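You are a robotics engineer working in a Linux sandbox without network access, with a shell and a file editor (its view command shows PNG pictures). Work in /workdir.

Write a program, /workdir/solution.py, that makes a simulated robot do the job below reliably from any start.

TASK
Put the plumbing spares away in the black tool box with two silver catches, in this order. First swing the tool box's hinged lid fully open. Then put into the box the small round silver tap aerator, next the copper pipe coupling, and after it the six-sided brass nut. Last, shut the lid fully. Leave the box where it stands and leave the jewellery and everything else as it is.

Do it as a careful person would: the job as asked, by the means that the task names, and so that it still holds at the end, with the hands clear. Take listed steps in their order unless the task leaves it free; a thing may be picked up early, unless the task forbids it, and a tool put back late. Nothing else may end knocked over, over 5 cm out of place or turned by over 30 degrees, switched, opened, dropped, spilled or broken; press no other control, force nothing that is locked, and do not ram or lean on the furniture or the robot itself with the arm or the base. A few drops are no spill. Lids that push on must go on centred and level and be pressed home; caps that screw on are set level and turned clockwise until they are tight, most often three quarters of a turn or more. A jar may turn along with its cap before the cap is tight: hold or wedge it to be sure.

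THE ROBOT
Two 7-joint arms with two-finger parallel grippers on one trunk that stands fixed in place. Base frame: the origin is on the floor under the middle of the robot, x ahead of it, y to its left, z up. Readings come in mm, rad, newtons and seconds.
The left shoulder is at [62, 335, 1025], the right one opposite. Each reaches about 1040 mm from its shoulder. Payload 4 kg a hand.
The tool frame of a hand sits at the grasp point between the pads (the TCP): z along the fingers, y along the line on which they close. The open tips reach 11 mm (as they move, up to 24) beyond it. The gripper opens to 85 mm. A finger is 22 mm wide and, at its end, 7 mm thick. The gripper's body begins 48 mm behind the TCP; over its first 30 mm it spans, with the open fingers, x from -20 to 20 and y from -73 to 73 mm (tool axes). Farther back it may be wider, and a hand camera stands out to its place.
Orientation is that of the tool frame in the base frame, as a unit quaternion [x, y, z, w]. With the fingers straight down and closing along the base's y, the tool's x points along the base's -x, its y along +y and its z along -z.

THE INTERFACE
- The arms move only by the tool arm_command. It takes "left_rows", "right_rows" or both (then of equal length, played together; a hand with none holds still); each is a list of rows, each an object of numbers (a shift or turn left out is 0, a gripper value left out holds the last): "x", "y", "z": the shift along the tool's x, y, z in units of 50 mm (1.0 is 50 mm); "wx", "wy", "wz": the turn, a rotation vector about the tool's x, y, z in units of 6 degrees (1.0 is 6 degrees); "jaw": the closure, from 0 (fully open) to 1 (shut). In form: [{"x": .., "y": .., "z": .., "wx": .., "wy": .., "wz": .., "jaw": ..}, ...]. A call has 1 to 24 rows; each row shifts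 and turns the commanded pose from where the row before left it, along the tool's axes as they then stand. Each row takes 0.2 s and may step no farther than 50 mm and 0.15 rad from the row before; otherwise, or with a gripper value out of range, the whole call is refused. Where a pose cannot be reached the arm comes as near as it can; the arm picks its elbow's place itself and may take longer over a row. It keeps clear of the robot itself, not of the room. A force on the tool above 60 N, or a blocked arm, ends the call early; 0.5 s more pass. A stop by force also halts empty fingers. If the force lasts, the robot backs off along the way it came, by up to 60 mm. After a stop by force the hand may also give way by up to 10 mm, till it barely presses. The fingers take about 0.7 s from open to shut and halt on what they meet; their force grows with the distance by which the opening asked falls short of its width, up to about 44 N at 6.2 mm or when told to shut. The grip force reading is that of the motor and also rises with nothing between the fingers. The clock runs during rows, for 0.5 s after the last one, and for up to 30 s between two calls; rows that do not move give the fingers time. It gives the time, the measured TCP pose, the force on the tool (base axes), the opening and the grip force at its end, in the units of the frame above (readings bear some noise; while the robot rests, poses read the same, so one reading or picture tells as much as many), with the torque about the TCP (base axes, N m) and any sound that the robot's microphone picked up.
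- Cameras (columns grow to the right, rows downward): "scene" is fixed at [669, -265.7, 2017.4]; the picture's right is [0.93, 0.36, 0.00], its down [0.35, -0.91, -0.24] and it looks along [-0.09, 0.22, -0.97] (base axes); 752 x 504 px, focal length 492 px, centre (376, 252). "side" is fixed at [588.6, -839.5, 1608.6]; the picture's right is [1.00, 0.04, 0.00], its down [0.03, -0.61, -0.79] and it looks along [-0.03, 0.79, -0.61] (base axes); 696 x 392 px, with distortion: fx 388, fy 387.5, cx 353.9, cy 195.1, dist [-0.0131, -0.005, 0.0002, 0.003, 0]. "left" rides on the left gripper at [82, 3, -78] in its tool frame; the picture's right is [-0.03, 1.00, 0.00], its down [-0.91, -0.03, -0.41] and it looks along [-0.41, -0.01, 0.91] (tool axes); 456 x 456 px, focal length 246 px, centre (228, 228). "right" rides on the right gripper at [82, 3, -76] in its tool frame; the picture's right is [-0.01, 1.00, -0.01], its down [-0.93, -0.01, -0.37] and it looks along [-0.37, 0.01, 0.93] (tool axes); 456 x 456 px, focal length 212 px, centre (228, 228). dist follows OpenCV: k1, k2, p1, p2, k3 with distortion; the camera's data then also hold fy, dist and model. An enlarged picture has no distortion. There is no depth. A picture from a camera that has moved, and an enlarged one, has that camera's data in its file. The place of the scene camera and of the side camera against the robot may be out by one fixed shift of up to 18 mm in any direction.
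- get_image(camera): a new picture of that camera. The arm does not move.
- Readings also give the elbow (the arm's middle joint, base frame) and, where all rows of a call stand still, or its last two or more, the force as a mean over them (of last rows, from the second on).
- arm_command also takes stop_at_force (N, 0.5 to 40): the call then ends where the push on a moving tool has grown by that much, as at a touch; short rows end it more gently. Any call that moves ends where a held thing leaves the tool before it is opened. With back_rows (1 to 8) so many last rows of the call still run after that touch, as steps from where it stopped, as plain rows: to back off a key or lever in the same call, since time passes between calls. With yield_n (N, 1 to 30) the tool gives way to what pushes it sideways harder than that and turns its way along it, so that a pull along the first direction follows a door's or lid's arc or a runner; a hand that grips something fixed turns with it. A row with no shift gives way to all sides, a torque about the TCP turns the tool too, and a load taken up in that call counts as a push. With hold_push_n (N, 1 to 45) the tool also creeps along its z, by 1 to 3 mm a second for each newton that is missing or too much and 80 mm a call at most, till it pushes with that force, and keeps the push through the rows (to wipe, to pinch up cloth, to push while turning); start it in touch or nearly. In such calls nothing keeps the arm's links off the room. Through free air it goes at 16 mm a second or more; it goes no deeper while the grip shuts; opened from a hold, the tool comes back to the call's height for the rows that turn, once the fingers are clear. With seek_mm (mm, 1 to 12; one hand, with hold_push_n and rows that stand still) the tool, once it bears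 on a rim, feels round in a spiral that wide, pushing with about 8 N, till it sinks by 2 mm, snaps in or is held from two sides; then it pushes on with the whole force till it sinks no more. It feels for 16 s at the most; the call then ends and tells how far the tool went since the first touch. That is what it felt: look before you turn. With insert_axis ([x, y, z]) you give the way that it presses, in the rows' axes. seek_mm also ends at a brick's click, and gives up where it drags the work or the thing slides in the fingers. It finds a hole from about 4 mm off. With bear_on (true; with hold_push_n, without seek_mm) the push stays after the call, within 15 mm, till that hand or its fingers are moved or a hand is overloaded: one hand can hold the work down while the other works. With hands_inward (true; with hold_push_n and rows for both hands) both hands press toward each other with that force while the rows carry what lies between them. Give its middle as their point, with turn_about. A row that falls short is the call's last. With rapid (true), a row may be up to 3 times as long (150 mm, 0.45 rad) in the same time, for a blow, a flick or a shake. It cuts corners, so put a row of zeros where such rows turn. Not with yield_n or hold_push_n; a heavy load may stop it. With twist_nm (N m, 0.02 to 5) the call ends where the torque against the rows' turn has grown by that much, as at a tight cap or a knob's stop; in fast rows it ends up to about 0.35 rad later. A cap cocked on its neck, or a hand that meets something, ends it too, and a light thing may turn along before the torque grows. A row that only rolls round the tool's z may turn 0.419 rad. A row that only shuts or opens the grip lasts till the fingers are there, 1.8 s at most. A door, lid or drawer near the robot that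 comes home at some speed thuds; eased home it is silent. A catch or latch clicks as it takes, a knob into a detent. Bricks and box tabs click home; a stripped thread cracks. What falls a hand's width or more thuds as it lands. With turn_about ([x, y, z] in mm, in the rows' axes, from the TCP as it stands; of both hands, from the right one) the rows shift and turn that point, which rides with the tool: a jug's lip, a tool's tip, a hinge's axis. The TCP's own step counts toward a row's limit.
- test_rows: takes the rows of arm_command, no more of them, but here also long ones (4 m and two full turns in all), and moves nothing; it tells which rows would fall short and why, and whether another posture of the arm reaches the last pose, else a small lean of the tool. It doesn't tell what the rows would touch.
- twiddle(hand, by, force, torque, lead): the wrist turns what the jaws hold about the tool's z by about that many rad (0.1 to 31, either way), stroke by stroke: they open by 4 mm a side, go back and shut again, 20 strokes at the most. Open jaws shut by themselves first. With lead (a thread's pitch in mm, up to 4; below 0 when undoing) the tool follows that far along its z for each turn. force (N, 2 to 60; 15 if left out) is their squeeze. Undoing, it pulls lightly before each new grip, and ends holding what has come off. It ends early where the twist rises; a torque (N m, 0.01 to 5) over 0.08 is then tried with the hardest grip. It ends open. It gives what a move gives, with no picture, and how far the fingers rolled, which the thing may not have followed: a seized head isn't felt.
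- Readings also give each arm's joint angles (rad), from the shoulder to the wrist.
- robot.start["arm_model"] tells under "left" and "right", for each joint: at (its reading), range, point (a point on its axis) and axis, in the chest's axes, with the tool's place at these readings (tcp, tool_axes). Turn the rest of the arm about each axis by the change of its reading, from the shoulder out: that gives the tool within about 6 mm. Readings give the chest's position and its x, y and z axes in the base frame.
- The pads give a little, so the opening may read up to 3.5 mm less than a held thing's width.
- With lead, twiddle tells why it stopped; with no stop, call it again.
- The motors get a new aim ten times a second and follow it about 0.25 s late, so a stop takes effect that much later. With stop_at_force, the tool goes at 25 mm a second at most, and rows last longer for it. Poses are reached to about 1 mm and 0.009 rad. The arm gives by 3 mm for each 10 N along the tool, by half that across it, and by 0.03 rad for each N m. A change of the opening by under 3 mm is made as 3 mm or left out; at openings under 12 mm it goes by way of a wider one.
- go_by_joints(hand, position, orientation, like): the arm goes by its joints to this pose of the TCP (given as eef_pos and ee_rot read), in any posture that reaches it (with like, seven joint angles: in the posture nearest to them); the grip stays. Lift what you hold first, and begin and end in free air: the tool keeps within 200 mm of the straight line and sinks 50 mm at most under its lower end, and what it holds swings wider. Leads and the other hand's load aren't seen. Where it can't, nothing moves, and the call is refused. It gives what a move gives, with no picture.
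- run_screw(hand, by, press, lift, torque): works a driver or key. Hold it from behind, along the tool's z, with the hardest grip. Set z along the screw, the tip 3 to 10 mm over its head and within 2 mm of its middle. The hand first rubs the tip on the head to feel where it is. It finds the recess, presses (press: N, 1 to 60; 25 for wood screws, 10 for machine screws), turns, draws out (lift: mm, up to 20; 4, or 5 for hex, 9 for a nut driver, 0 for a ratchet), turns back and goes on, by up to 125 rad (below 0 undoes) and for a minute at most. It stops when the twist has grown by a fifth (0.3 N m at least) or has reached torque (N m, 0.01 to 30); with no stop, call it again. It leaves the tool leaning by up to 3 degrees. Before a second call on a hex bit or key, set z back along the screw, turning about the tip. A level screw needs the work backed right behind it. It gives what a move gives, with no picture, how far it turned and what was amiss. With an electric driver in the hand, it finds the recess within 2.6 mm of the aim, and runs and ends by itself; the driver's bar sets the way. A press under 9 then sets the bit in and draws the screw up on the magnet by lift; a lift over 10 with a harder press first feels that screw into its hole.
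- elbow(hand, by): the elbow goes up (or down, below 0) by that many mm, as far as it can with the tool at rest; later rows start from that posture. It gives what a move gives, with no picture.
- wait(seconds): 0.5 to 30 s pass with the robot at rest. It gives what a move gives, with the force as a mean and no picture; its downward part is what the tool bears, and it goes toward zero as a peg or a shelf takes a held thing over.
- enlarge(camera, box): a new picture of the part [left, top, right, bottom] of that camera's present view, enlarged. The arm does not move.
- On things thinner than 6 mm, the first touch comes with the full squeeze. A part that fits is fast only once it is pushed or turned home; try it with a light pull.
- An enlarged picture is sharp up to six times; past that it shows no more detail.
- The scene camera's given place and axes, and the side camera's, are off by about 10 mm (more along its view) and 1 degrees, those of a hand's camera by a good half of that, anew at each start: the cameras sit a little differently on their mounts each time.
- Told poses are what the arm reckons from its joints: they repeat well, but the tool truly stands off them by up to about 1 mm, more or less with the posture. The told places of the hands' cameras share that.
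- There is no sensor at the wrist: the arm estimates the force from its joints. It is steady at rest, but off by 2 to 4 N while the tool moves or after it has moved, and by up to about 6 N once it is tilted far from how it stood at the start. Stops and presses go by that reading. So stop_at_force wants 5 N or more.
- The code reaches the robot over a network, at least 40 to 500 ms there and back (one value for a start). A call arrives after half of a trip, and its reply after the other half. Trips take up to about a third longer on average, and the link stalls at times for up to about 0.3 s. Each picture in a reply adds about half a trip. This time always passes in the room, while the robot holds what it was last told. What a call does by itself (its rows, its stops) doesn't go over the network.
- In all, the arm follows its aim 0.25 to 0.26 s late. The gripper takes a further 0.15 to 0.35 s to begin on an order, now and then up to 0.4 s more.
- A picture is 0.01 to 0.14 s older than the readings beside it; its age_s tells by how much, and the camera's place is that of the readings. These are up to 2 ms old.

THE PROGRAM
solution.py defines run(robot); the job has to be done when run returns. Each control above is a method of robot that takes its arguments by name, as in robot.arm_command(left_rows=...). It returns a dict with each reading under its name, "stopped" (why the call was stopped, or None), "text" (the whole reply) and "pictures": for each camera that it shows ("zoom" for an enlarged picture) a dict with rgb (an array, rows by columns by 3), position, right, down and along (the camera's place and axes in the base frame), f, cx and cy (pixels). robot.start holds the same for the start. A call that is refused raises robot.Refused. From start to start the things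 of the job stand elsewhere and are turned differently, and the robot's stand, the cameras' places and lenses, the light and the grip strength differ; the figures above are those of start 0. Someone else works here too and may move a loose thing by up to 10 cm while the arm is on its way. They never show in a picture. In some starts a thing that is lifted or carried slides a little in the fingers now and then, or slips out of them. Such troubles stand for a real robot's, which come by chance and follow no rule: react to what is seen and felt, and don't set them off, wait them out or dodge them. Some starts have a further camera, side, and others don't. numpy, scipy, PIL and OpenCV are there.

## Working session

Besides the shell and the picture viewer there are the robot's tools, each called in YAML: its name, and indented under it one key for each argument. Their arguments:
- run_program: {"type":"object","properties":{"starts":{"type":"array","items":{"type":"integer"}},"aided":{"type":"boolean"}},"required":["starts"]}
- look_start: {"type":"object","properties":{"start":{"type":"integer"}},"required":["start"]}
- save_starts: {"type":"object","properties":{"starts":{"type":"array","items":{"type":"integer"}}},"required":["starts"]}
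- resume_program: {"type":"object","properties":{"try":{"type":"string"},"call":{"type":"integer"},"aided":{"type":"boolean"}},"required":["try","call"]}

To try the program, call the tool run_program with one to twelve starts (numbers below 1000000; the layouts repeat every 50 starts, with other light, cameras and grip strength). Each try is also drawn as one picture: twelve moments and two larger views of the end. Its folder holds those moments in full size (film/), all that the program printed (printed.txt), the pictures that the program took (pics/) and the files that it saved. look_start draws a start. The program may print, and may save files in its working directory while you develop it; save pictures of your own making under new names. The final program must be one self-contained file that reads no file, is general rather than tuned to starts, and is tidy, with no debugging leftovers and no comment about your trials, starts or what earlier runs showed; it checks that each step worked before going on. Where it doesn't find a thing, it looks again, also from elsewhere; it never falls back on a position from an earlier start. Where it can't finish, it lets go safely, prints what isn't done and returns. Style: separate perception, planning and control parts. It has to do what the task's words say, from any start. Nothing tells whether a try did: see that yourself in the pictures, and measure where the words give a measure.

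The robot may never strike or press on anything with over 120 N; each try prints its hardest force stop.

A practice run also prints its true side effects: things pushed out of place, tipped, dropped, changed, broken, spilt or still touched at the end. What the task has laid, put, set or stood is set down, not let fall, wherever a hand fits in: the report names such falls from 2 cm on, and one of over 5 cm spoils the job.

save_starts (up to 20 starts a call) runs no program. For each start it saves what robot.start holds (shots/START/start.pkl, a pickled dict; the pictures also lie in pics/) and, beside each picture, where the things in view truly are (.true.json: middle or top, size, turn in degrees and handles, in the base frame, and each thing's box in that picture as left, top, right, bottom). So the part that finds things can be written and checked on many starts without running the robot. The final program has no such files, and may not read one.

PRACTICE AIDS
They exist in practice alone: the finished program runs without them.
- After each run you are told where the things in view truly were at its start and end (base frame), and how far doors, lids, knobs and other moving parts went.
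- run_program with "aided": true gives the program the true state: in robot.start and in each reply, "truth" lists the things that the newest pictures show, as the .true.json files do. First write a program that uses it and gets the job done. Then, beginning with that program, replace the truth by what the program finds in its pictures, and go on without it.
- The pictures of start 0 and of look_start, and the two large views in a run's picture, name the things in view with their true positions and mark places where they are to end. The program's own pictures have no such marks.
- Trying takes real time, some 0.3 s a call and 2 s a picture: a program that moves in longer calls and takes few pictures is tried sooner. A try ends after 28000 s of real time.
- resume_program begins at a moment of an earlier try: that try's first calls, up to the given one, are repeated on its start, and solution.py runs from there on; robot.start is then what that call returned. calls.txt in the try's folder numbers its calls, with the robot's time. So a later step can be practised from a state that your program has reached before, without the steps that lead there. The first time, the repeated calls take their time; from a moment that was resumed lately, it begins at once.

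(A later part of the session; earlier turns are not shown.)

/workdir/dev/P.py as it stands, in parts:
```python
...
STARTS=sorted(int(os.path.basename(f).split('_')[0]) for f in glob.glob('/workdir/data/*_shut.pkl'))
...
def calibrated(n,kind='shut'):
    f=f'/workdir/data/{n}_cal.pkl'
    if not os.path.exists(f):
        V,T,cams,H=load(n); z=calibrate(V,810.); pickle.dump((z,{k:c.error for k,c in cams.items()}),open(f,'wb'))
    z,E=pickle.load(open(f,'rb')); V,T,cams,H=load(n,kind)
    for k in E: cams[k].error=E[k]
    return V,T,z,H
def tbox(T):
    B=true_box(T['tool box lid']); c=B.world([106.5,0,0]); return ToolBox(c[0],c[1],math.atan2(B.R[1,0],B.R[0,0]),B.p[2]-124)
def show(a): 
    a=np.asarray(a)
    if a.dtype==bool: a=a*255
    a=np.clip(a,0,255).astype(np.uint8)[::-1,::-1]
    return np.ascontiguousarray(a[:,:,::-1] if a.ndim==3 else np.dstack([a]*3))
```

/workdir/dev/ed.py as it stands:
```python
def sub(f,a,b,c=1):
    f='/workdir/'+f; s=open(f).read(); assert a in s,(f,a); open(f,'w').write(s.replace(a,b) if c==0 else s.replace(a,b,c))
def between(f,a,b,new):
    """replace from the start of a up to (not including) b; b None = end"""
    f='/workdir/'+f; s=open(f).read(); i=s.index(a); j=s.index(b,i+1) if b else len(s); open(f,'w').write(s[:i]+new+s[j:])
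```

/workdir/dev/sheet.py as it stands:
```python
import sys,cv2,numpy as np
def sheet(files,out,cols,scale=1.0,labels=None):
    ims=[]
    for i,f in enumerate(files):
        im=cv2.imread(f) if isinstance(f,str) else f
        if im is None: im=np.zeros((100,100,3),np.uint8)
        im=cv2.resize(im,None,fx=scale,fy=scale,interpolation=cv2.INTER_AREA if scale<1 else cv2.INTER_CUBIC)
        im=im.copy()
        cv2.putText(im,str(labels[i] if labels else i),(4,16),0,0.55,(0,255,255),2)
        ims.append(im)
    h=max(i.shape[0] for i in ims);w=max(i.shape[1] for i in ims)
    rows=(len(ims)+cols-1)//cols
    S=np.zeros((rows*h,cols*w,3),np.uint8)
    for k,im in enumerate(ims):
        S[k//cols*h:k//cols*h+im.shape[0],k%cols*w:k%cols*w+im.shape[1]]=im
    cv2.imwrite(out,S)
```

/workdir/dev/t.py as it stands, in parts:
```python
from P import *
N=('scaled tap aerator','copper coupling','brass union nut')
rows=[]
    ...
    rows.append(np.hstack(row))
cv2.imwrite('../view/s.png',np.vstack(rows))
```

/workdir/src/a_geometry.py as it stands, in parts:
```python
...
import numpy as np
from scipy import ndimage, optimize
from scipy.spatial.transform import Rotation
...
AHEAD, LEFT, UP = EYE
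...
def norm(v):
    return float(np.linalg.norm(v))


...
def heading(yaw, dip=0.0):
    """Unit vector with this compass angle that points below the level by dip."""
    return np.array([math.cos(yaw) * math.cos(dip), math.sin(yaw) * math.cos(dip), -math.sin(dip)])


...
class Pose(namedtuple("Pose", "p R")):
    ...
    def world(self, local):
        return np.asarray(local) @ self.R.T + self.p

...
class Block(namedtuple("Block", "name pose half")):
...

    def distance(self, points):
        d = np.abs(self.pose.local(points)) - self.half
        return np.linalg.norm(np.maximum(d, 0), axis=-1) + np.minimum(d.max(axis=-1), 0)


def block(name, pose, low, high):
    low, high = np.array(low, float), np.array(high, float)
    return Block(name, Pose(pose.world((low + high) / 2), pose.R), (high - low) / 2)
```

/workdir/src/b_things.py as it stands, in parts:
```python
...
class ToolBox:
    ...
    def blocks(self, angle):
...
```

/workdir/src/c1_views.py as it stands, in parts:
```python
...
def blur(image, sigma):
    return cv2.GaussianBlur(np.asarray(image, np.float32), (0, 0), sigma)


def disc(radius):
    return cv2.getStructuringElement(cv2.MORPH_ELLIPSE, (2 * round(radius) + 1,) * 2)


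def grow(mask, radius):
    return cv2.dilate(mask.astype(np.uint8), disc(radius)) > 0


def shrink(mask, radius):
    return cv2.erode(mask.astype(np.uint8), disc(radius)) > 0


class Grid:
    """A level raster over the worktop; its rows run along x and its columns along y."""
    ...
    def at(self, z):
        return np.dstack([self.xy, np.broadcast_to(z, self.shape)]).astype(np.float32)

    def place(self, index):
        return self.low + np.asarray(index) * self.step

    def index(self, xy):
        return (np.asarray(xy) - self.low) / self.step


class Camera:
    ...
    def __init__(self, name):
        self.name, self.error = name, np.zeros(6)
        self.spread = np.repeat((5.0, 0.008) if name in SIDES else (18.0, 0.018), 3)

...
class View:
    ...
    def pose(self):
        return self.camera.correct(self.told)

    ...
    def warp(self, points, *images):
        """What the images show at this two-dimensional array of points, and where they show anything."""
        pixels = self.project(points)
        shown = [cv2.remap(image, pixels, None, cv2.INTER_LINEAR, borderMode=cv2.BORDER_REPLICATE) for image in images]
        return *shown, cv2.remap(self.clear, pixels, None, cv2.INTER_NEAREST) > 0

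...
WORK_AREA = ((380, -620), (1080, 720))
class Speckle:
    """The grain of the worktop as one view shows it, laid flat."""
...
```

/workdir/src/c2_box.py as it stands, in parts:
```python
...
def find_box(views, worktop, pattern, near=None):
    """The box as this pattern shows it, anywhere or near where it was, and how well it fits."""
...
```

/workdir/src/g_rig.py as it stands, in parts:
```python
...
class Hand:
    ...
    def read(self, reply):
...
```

View /workdir/view/s.png

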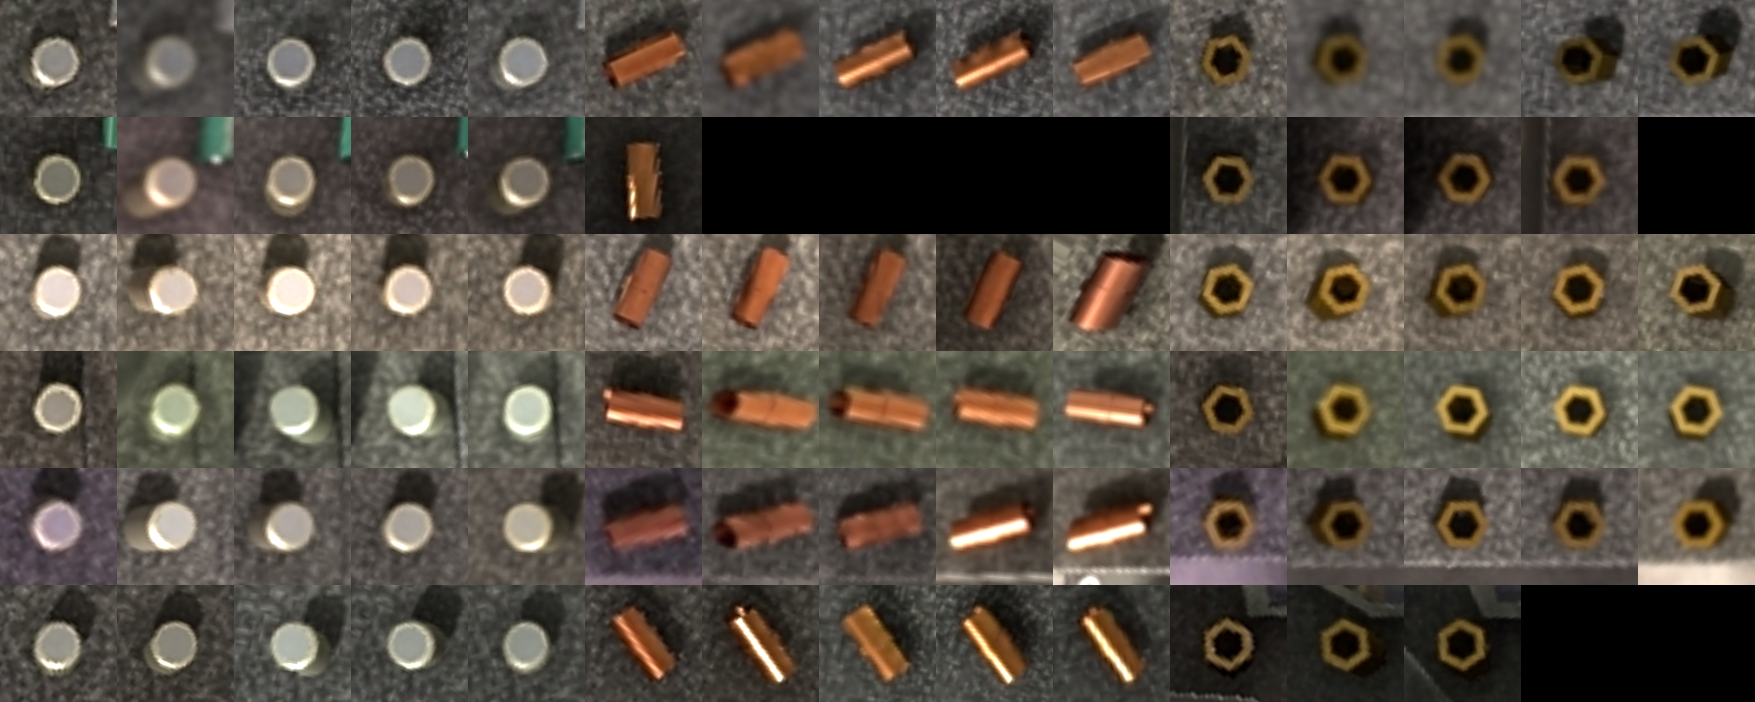

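```bash
cd /workdir; cat > src/c3_worktop.py <<'EOF'
# ----------------------------------------------------------------------------
# Perception: what stands on the worktop
# ----------------------------------------------------------------------------


def tints(rgb):
    """Brightness, red against green and blue against green, all as logarithms."""
    logs = np.log(rgb + 8)
    return np.dstack([np.log(rgb.mean(axis=2) + 8), logs[..., 0] - logs[..., 1], logs[..., 2] - logs[..., 1]])


def shadow(blocks, eye, grid, z):
    """The cells of a grid at height z that the blocks hide from the eye."""
    hidden = np.zeros(grid.shape, np.uint8)
    for b in blocks:
        rays = b.corners() - eye
        cells = grid.index(eye[:2] + rays[:, :2] * (z - eye[2]) / np.minimum(rays[:, 2:], -10))
        cv2.fillConvexPoly(hidden, cv2.convexHull(cells[:, ::-1].round().astype(np.int32)), 1)
    return hidden > 0


class Clutter:
    """How high things may stand on each cell of the worktop: every sight line to its bare grain passes above them."""

    GRID = Speckle.GRID
    LEVELS = np.array([5, 14, 24, 36, 55, 85, 115, 145, 180, 215], np.float32)

    def __init__(self, z):
        self.z, self.speckles, self.front_edge = z, [], None
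        self.heights = np.full(self.GRID.shape, self.LEVELS[-1])
        self.bare = np.zeros(self.GRID.shape, bool)

    def add(self, views, blocks):
        """Takes in new views, in which the blocks stand on the worktop."""
        for view in views:
            new = Speckle(view, self.z)
            new.seen &= ~shadow(blocks, view.pose.p, self.GRID, self.z)
            new.agreement = np.zeros(self.GRID.shape, np.float32)
            for old in self.speckles:
                agreement = blur(new.grain * old.grain * (new.seen & old.seen), 4.5)
                new.agreement, old.agreement = np.maximum(new.agreement, agreement), np.maximum(old.agreement, agreement)
            self.speckles.append(new)
        for speckle in self.speckles:
            bare = self._bare(speckle)
            self.bare |= bare
            self._carve(bare, speckle.view.pose.p)
        columns = self.bare.any(axis=0)
        slope, offset = stats.siegelslopes(self.bare.argmax(axis=0)[columns][::4], np.flatnonzero(columns)[::4])
        self.front_edge = self.GRID.low[0] + self.GRID.step * (offset + slope * np.arange(len(columns)))
        self.heights[self.GRID.xy[..., 0] < self.front_edge + 10] = 0

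    def _bare(self, speckle):
        view = speckle.view
        tint = tints(blur(view.warp(self.GRID.at(self.z), view.rgb)[0], 1.0))
        sure = shrink(speckle.seen & (speckle.agreement > 0.35), 5)
        if sure.sum() < 300:
            return np.zeros(self.GRID.shape, bool)
        usual = np.median(tint[sure], axis=0)
        if sure.sum() > view.camera.cast_weight:
            view.camera.cast, view.camera.cast_weight = usual * [0, 1, 1], sure.sum()
        off = tint - usual
        sure &= shrink((np.abs(off[..., 0]) < 1.0) & (np.abs(off[..., 1:]).max(axis=2) < 0.17), 3)
        weight = cv2.blur(sure.astype(np.float32), (31, 31))[..., None]
        off = tint - cv2.blur(tint * sure[..., None], (31, 31)) / (weight + 1e-6)
        plain = speckle.seen & (off[..., 0] < 0.4) & (off[..., 0] > -1.0) & (np.abs(off[..., 1:]).max(axis=2) < 0.13)
        for _ in range(6):
            sure = grow(sure, 2) & plain
        return sure

    def _carve(self, bare, eye):
        i, j = self.GRID.index(eye[:2])
        for height in self.LEVELS[:-1][self.LEVELS[:-1] < eye[2] - self.z - 60]:
            k = 1 - height / (eye[2] - self.z)
            passed = cv2.warpAffine(bare.astype(np.float32), np.array([[k, 0, j * (1 - k)], [0, k, i * (1 - k)]]), bare.shape[::-1])
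            self.heights[passed > 0.5] = np.minimum(self.heights[passed > 0.5], height)

    def bare_share(self, xy):
        """How much bare worktop has been seen around a place."""
        ring = np.array([xy + heading(a)[:2] * r for a in np.arange(0, 6.28, 0.3) for r in (26, 34)])
        return ndimage.map_coordinates(self.bare, self.GRID.index(ring).T, order=0).mean()

    def relief(self, leave_out):
        """The clutter as an obstacle, without what stands on the ground plans of these blocks."""
        heights = self.heights.copy()
        heights[shadow(leave_out, UP * 1e7, self.GRID, self.z)] = 0
        return Relief(self.GRID, self.z, self.LEVELS, cv2.morphologyEx(heights, cv2.MORPH_OPEN, disc(2)))


class Relief:
    """An obstacle made of upright columns."""

    def __init__(self, grid, z, levels, heights):
        self.grid, self.tops, self.heights = grid, z + levels[1:], heights
        self.gaps = grid.step * np.dstack([
            cv2.distanceTransform((heights <= level).astype(np.uint8), cv2.DIST_L2, 5) for level in levels[:-1]]).clip(0, 1000)

    def distance(self, points):
        i, j = np.clip(self.grid.index(points[:, :2]).round().astype(int), 0, np.subtract(self.grid.shape, 1)).T
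        return np.hypot(self.gaps[i, j], np.maximum(points[:, 2:] - self.tops, 0)).min(axis=1)


# ----------------------------------------------------------------------------
# Perception: the spares
# ----------------------------------------------------------------------------

Sighting = namedtuple("Sighting", "xy floor yaw length width score")


def ramp(value, zero, one):
    return np.clip((value - zero) / (one - zero), 0, 1)


def metal_likeness(metal, tint, step):
    """How much each cell looks like this metal, and how much it stands out from the worktop at all."""
    tone, red, blue = np.moveaxis(tint, 2, 0)
    shine = tone - cv2.morphologyEx(tone, cv2.MORPH_OPEN, np.ones((round(34 / step),) * 2, np.uint8))
    warmth = red - blue
    hue = red / np.maximum(warmth, 0.05)
    colour = np.maximum(np.abs(red), np.abs(blue))
    if metal == "silver":
        like = ramp(shine, 0, 1.3) * ramp(blur(colour, 2 / step), 0.3, 0.18) * ramp(blur(warmth, 2 / step), -0.2, -0.08)
    elif metal == "copper":
        like = ramp(warmth, 0, 1.0) * ramp(hue, 0.25, 0.38) * ramp(hue, 1.2, 0.9)
    else:
        like = ramp(warmth, 0, 0.8) * ramp(hue, 0.5, 0.38) * ramp(hue, -0.05, 0.1) * ramp(shine, -0.5, 1.0)
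    return like, (colour > 0.25) | (shine > 0.6)


def sight(view, spare, grid, floor, blocks):
    """The blobs in a view that could be this spare, lying at the height `floor`."""
    z = floor + spare.look_height
    rgb, seen = view.warp(grid.at(z), view.rgb)
    seen &= ~shadow(blocks, view.pose.p, grid, z)
    like, stands_out = metal_likeness(spare.metal, tints(blur(rgb, 1 / grid.step)) - np.float32(view.camera.cast), grid.step)
    like = cv2.morphologyEx(like.astype(np.float32), cv2.MORPH_CLOSE, disc(3 / grid.step))
    found = []
    for level in (0.25, 0.4, 0.55, 0.7):
        mask = grow(shrink((like > level) & seen, 1), 1).astype(np.uint8)
        for outline in cv2.findContours(mask, cv2.RETR_EXTERNAL, cv2.CHAIN_APPROX_NONE)[0]:
            hull = cv2.convexHull(outline)
            if 150 < cv2.contourArea(hull) * grid.step ** 2 < 1300:
                j, i, w, h = cv2.boundingRect(hull)
                rim = round(10 / grid.step)
                window = np.s_[max(i - rim, 0):i + h + rim, max(j - rim, 0):j + w + rim]
                blob = cv2.fillConvexPoly(np.zeros_like(mask), hull, 1)[window] > 0
                found.append(measure(spare, blob, grid.xy[window], like[window], (stands_out | ~seen)[window], floor, grid.step))
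    found.sort(key=lambda s: -s.score)
    return [s for k, s in enumerate(found) if s.score > 0.05 and all(norm(s.xy - t.xy) > 12 for t in found[:k])]


def measure(spare, blob, xy, like, foreign, floor, step):
    """The place, turn and size of a blob, and how well it suits the spare."""
    middle = xy[blob].mean(axis=0)
    offsets = (xy[blob] - middle) @ [1, 1j]
    yaw = np.angle((offsets ** 2).sum()) / 2
    aligned = offsets * np.exp(-1j * yaw)
    length, width = np.ptp(aligned.real) + step / 2, np.ptp(aligned.imag) + step / 2
    score = max(share * math.exp(-((length - a) / 8) ** 2 - ((width - b) / 6) ** 2) for a, b, share in spare.outlines)
    score *= (1 - foreign[grow(blob, 9 / step) & ~grow(blob, 4 / step)].mean()) ** 2 * min(1.0, 2 * like[blob].mean())
    if spare.corners and width > 0.75 * length:
        yaw = np.angle((offsets ** spare.corners).sum()) / spare.corners
    return Sighting(middle, floor, yaw, length, width, score)


def merge(sightings):
    """Groups the sightings of several views by place; each group has the sum of its scores. The best comes first."""
    groups = []
    for s in sorted(sightings, key=lambda s: -s.score):
        group = next((g for g in groups if norm(g[0].xy - s.xy) < 9), None)
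        groups.append([s]) if group is None else group.append(s)
    merged = [g[0]._replace(xy=np.average([s.xy for s in g], axis=0, weights=[s.score for s in g]), score=sum(s.score for s in g))
              for g in groups]
    return sorted(merged, key=lambda s: -s.score)


EOF
cd dev; python - <<'EOF'
from ed import *
sub('src/a_geometry.py','import ndimage, optimize','import ndimage, optimize, stats')
sub('src/a_geometry.py','''    def distance(self, points):''','''    def corners(self):
        return self.pose.world(np.array(list(itertools.product((-1, 1), repeat=3))) * self.half)

    def distance(self, points):''')
sub('src/c1_views.py','''        self.spread =''','''        self.cast, self.cast_weight = np.zeros(3), 0
        self.spread =''')
s=open('../src/b_things.py').read()
s+='''Spare = namedtuple("Spare", "name metal height look_height outlines corners")
SPARES = (Spare("tap aerator", "silver", 20.0, 19.0, [(25, 25, 1.0), (26, 20, 0.8)], 0),
          Spare("copper coupling", "copper", 18.0, 9.0, [(41, 18, 1.0)], 0),
          Spare("brass nut", "brass", 13.0, 11.0, [(28, 26, 1.0), (28, 14, 0.4)], 6))


'''
open('../src/b_things.py','w').write(s)
EOF
cat > tp.py <<'EOF'
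from P import *
N=('scaled tap aerator','copper coupling','brass union nut')
ims=[]; ns=[int(a) for a in sys.argv[1:]] or STARTS
for n in ns:
    V,T,z,H=calibrated(n); b=find_box(V,z,LID_TOP)[0]; t=time.time()
    C=Clutter(z); C.add(V,b.blocks(0)); t1=time.time()
    R=C.relief([block('b',b.pose,(-4,-205,0),(217,205,1))]); g=Grid(*WORK_AREA,1.5); out=[]
    im=cv2.applyColorMap((np.searchsorted(C.LEVELS,R.heights)*28).astype(np.uint8),cv2.COLORMAP_TURBO)[::-1,::-1]; ims.append(im)
    for sp,k in zip(SPARES,N):
        M=merge([s for v in V for s in sight(v,sp,g,z,b.blocks(0))]); c=np.array(T[k]['centre'][:2])
        good=[m for m in M if norm(m.xy-c)<12]; bad=[m for m in M if norm(m.xy-c)>=12]
        per=(360,180,60)[N.index(k)]
        out.append(('%.1f %s %dx%d y%d'%(good[0].score,(good[0].xy-c).round(1),good[0].length,good[0].width,(math.degrees(good[0].yaw)-T[k]['yaw']+per/2)%per-per/2) if good else 'MISS')+(' / %.1f %s'%(bad[0].score,bad[0].xy.round()) if bad else ''))
    print(n,'%.1fs %.1fs'%(t1-t,time.time()-t1),' | '.join(out))
sheet(ims,'../view/s.png',3,0.85,ns)
EOF
python tp.py
```

```text
50 0.7s 1.1s 4.4 [-2.4  1.4] 26x24 y-122 / 1.1 [609. -38.] | 4.9 [-0.2  0. ] 43x17 y1 / 0.9 [ 748. -433.] | 4.9 [-0.5  0.2] 29x25 y-25 / 0.1 [ 940. -388.]
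51 0.6s 1.1s 4.4 [-3.6  0.7] 26x24 y-54 / 0.9 [857. 392.] | 0.7 [-3.3  1. ] 40x20 y1 / 0.1 [ 689. -264.] | 2.7 [-1.5  0.5] 30x26 y29 / 0.2 [898. 458.]
57 0.6s 1.1s 8.5 [-0.  -0.3] 25x24 y133 / 1.6 [844. 572.] | 6.2 [2.3 0.5] 43x18 y0 / 0.1 [776. -55.] | 6.3 [ 1.9 -0. ] 29x24 y-22 / 0.2 [ 825. -257.]
65 0.6s 1.0s 3.8 [-0.7 -0.3] 26x25 y111 / 1.2 [919. 523.] | 3.5 [ 2.4 -0.4] 46x18 y0 | 5.6 [-0.1  0.1] 28x26 y28 / 0.3 [ 911. -409.]
66 0.6s 1.0s 8.1 [-0.9  0.8] 26x24 y159 / 1.1 [943. 517.] | 4.3 [ 2.  -0.6] 42x18 y-2 / 0.4 [ 684. -421.] | 5.3 [ 1.8 -0.7] 28x26 y14 / 0.3 [ 878. -314.]
79 0.5s 1.0s 6.2 [-1.7  0.1] 25x24 y-70 / 1.3 [ 908. -266.] | 3.4 [0.4 0.4] 38x18 y0 / 1.8 [ 768. -611.] | 2.2 [-0.3  0.1] 26x26 y-29 / 0.4 [ 599. -294.]
```

View /workdir/view/s.png

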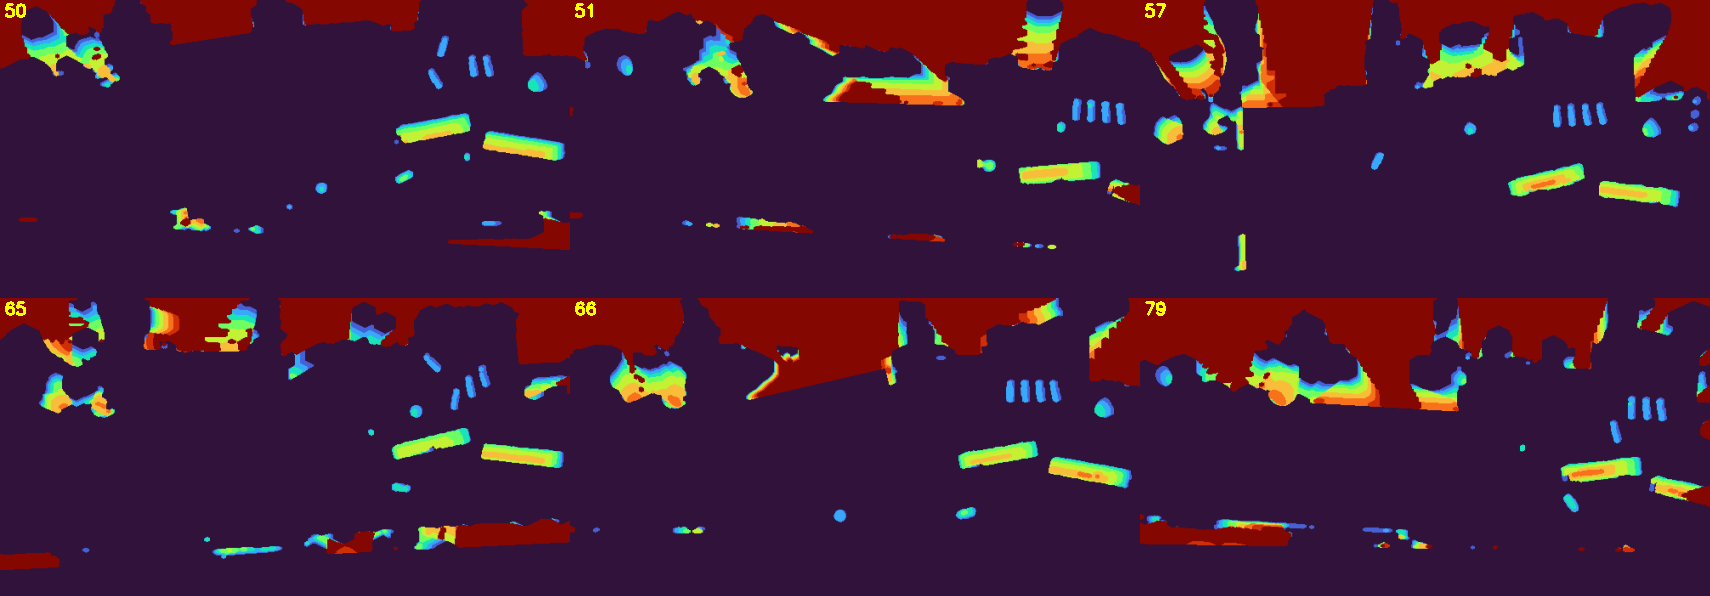

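```bash
cd /workdir/dev; cat > t.py <<'EOF'
from P import *
ims=[];lab=[]
for n,(x0,x1,y0,y1) in ((65,(980,1080,0,300)),(57,(890,1000,-100,100)),(79,(960,1080,50,250)),(65,(380,490,-600,600)),(79,(380,500,-600,600)),(66,(940,1080,-250,-20))):
    V,T,z,H=calibrated(n); b=tbox(T); C=Clutter(z); C.add(V,b.blocks(0)); x,y=np.moveaxis(C.GRID.xy,2,0); m=(x>x0)&(x<x1)&(y>y0)&(y<y1)
    a=max(C.speckles,key=lambda s:(C._bare(s)&m).sum())
    rgb,seen=a.view.warp(a.GRID.at(z),a.view.rgb); im=rgb*1.5*seen[...,None]; B=C._bare(a); im[B&~shrink(B,1)]=(0,255,0); S=shrink(a.seen&(a.agreement>0.35),5); im[S&~shrink(S,1)]=(255,0,0)
    ims.append(show(im)); lab.append(n)
sheet(ims,'../view/s.png',3,0.9,lab)
EOF
python t.py; cat > tf.py <<'EOF'
from P import *
N=('scaled tap aerator','copper coupling','brass union nut'); g=Grid(*WORK_AREA,1.5); F=[[],[],[]]; G=[[],[],[]]
for n in [int(a) for a in sys.argv[1:]] or STARTS:
    V,T,z,H=calibrated(n); b=tbox(T); C=Clutter(z); C.add(V,b.blocks(0))
    for i,(sp,k) in enumerate(zip(SPARES,N)):
        for v in V:
            for s in sight(v,sp,g,z,b.blocks(0)):
                im=show(v.warp(Grid(s.xy-36,s.xy+36,0.65).at(z+sp.look_height),v.rgb)[0]*1.3)
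                (G if norm(s.xy-T[k]['centre'][:2])<12 else F)[i].append((round(s.score,2),n,im))
ims=[];lab=[]
for i in range(3):
    print(np.percentile([x[0] for x in G[i]],[5,25,50,75]))
    for L in (sorted(F[i],key=lambda x:-x[0])[:11],sorted(G[i],key=lambda x:x[0])[:5]): ims+=[x[2] for x in L]; lab+=['%s %d'%x[:2] for x in L]
sheet(ims,'../view/t.png',16,1,lab)
EOF
python tf.py
```

```text
[0.63 0.82 0.89 0.95]
[0.12 0.43 0.64 0.86]
[0.42 0.61 0.72 0.84]
```

View /workdir/view/s.png

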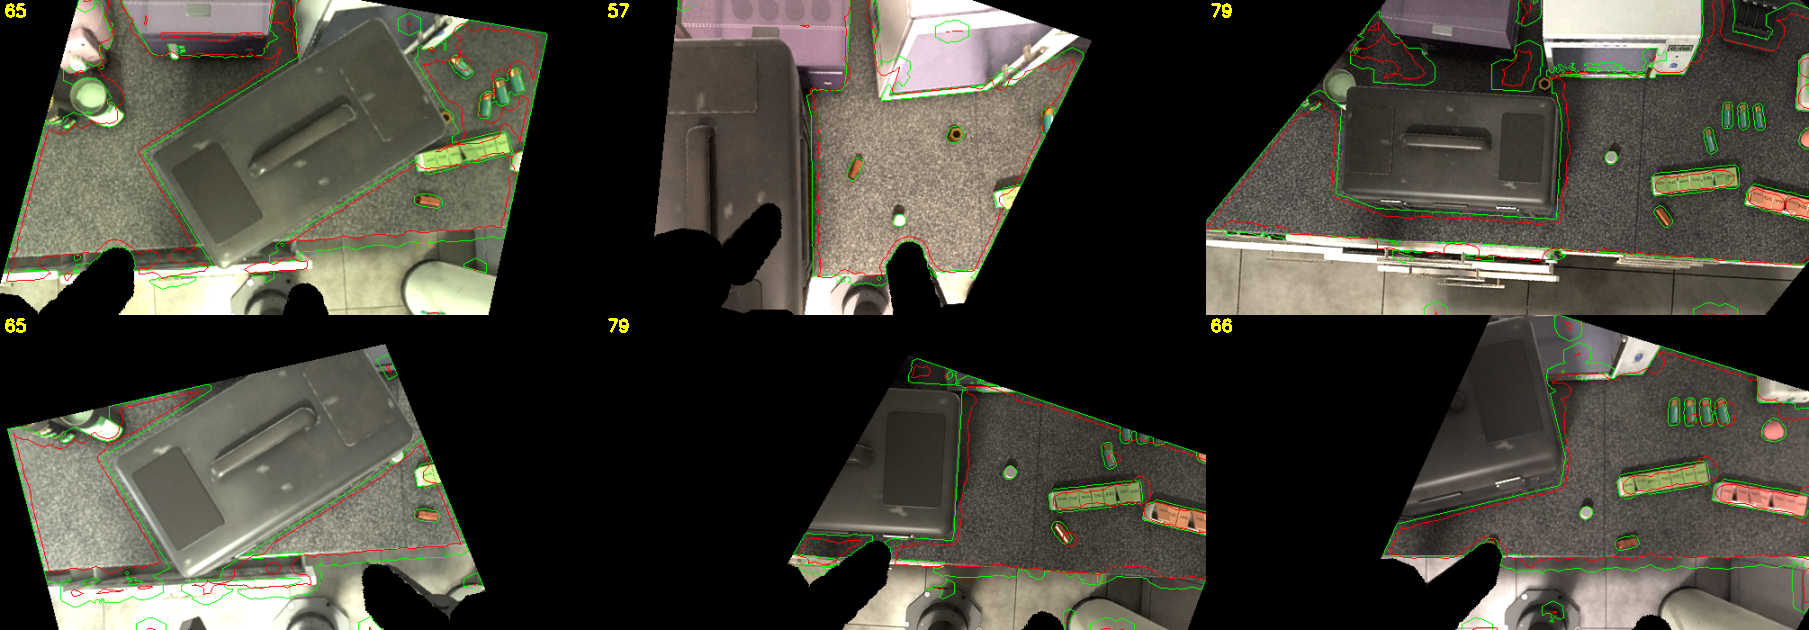

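View /workdir/view/t.png

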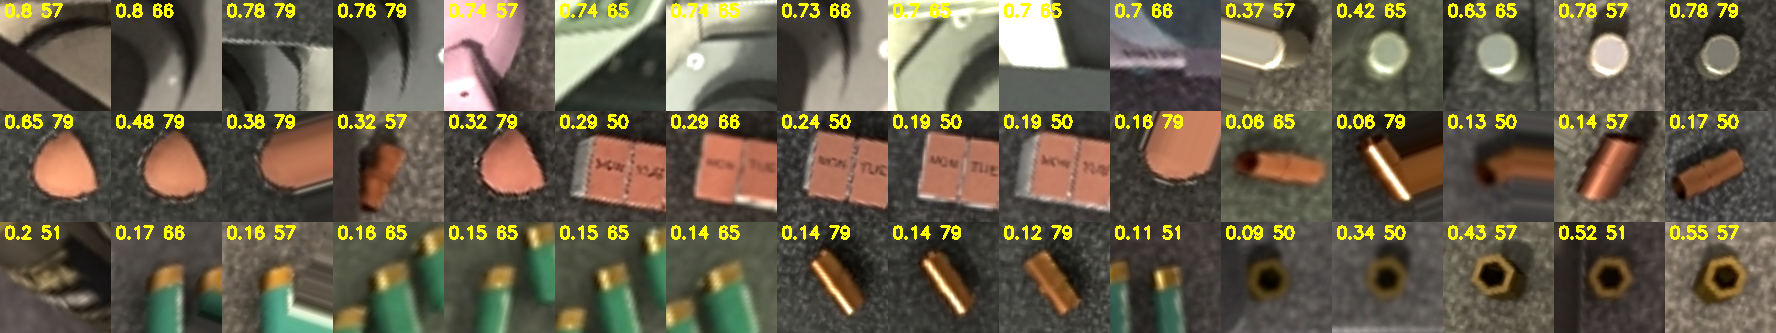

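```bash
cd /workdir/dev; python - <<'EOF'
from ed import *
f='src/c3_worktop.py'
sub(f,'''class Clutter:''','''def without_lines(grain):
    """The grain where it has no direction of its own, since straight edges agree between views by chance."""
    di, dj = np.gradient(grain)
    ii, jj, ij = blur(di * di, 3), blur(dj * dj, 3), blur(di * dj, 3)
    return grain * (np.hypot(ii - jj, 2 * ij) < 0.62 * (ii + jj))


def large_patches(mask, cells):
    _, labels, sizes, _ = cv2.connectedComponentsWithStats(mask.astype(np.uint8))
    return mask & (sizes[:, cv2.CC_STAT_AREA] > cells)[labels]


class Clutter:''')
sub(f,'''            new.agreement = np.zeros(self.GRID.shape, np.float32)
''','''            new.grain = without_lines(new.grain) * new.seen
            new.agreement = np.zeros(self.GRID.shape, np.float32)
''')
sub(f,'blur(new.grain * old.grain * (new.seen & old.seen), 4.5)','blur(new.grain * old.grain, 4.5)')
between(f,'        sure = shrink(speckle.seen','    def _carve','''        sure = large_patches(shrink(speckle.seen & (speckle.agreement > 0.3), 3), 300)
        if not sure.any():
            return sure
        usual = np.median(tint[sure], axis=0)
        if sure.sum() > view.camera.cast_weight:
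            view.camera.cast, view.camera.cast_weight = usual * [0, 1, 1], sure.sum()
        grey = speckle.seen & (tint[..., 0] < usual[0] + 0.9) & (np.abs(tint - usual)[..., 1:].max(axis=2) < 0.17)
        sure = large_patches(sure & shrink(grey, 2), 300)
        off = tint - cv2.blur(tint * sure[..., None], (31, 31)) / (cv2.blur(sure.astype(np.float32), (31, 31))[..., None] + 1e-6)
        plain = grey & (off[..., 0] < 0.4) & (off[..., 0] > -1.0) & (np.abs(off[..., 1:]).max(axis=2) < 0.12)
        for _ in range(7):
            sure = grow(sure, 2) & plain
        return sure

''')
between(f,'        heights = self.heights.copy()','class Relief','''        heights = self.heights * ~shadow(leave_out, UP * 1e7, self.GRID, self.z)
        standing = heights > self.LEVELS[0]
        for breadth, tallest in ((8, 0), (24, 24), (50, 55)):
            narrow = ~grow(shrink(standing, breadth / 2 / self.GRID.step), breadth * 0.75 / self.GRID.step)
            heights[narrow] = np.minimum(heights[narrow], tallest)
        return Relief(self.GRID, self.z, self.LEVELS, heights)


''')
sub(f,'''"""The clutter as an obstacle, without what stands on the ground plans of these blocks."""''','''"""The clutter as an obstacle, without what stands on the ground plans of these blocks. Narrow things count as low."""''')
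sub(f,'self.front_edge + 10','self.front_edge + 30')
sub(f,' * ramp(hue, 1.2, 0.9)','')
sub(f,'''(stands_out | ~seen)[window], floor, grid.step))''','''(stands_out | ~seen)[window], floor, view.pose.p))''')
sub(f,'def measure(spare, blob, xy, like, foreign, floor, step):','def measure(spare, blob, xy, like, foreign, floor, eye):')
sub(f,'''    middle = xy[blob].mean(axis=0)
''','''    middle, step = xy[blob].mean(axis=0), xy[1, 0, 0] - xy[0, 0, 0]
''')
sub(f,'''    length, width = np.ptp(aligned.real) + step / 2, np.ptp(aligned.imag) + step / 2
''','''    flank = (middle - eye[:2]) @ [1, 1j] * np.exp(-1j * yaw) * (spare.height - spare.look_height) / (eye[2] - floor)
    length, width = np.ptp(aligned.real) + step / 2 - abs(flank.real), np.ptp(aligned.imag) + step / 2 - abs(flank.imag) / 2
''')
sub('src/b_things.py','(41, 18, 1.0)','(40, 17, 1.0)')
sub('dev/tf.py','''                im=show''','''                s=s._replace(score=s.score*ramp(C.bare_share(s.xy),-0.1,0.4))
                im=show''')
sub('dev/tp.py','''c=np.array(T[k]''','''M=sorted([m._replace(score=m.score*ramp(C.bare_share(m.xy),-0.1,0.4)) for m in M],key=lambda m:-m.score); c=np.array(T[k]''')
EOF
python tf.py; python tp.py; python -c "
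import cv2,numpy as np
a=cv2.imread('../view/s.png');b=cv2.imread('../view/t.png');w=min(a.shape[1],b.shape[1]);cv2.imwrite('../view/s.png',np.vstack([a[:,:w],b[:,:w]]))"
```

```text
[0.62 0.86 0.91 0.95]
[0.37 0.6  0.82 0.93]
[0.5  0.66 0.76 0.85]
50 0.7s 1.2s 4.5 [-2.4  1.5] 26x24 y-122 / 1.1 [609. -38.] | 5.8 [-0.2  0. ] 40x17 y0 / 0.8 [ 748. -434.] | 5.2 [-0.5  0.2] 30x24 y-15
51 0.7s 1.2s 4.5 [-3.6  0.7] 27x24 y-83 / 0.9 [857. 392.] | 0.4 [-3.3  1. ] 39x20 y1 / 0.1 [ 689. -264.] | 2.7 [-1.5  0.5] 29x26 y27 / 0.2 [910. 569.]
57 0.7s 1.1s 8.5 [-0.  -0.3] 25x24 y133 / 1.1 [844. 572.] | 7.0 [2.  0.7] 41x16 y-1 / 0.1 [776. -57.] | 6.7 [ 1.8 -0.1] 28x23 y-22 / 0.1 [ 825. -257.]
65 0.7s 1.1s 3.9 [-0.7 -0.3] 25x25 y111 / 1.1 [ 776. -252.] | 5.3 [ 1.8 -0.1] 41x17 y0 / 0.1 [ 852. -536.] | 5.6 [-0.1  0.1] 27x26 y28 / 0.2 [ 887. -378.]
66 0.6s 1.0s 8.2 [-0.9  0.8] 26x24 y159 / 0.8 [ 663. -148.] | 5.4 [ 2.2 -0.9] 40x17 y-2 / 0.3 [ 684. -422.] | 5.5 [ 1.8 -0.7] 29x27 y-25 / 0.2 [ 878. -313.]
79 0.6s 1.1s 6.3 [-1.7  0.1] 25x24 y-70 / 1.3 [ 908. -266.] | 3.8 [0.4 0.4] 38x17 y0 / 2.1 [ 767. -610.] | 2.1 [-0.3  0.1] 26x25 y-23 / 0.4 [ 599. -294.]
```

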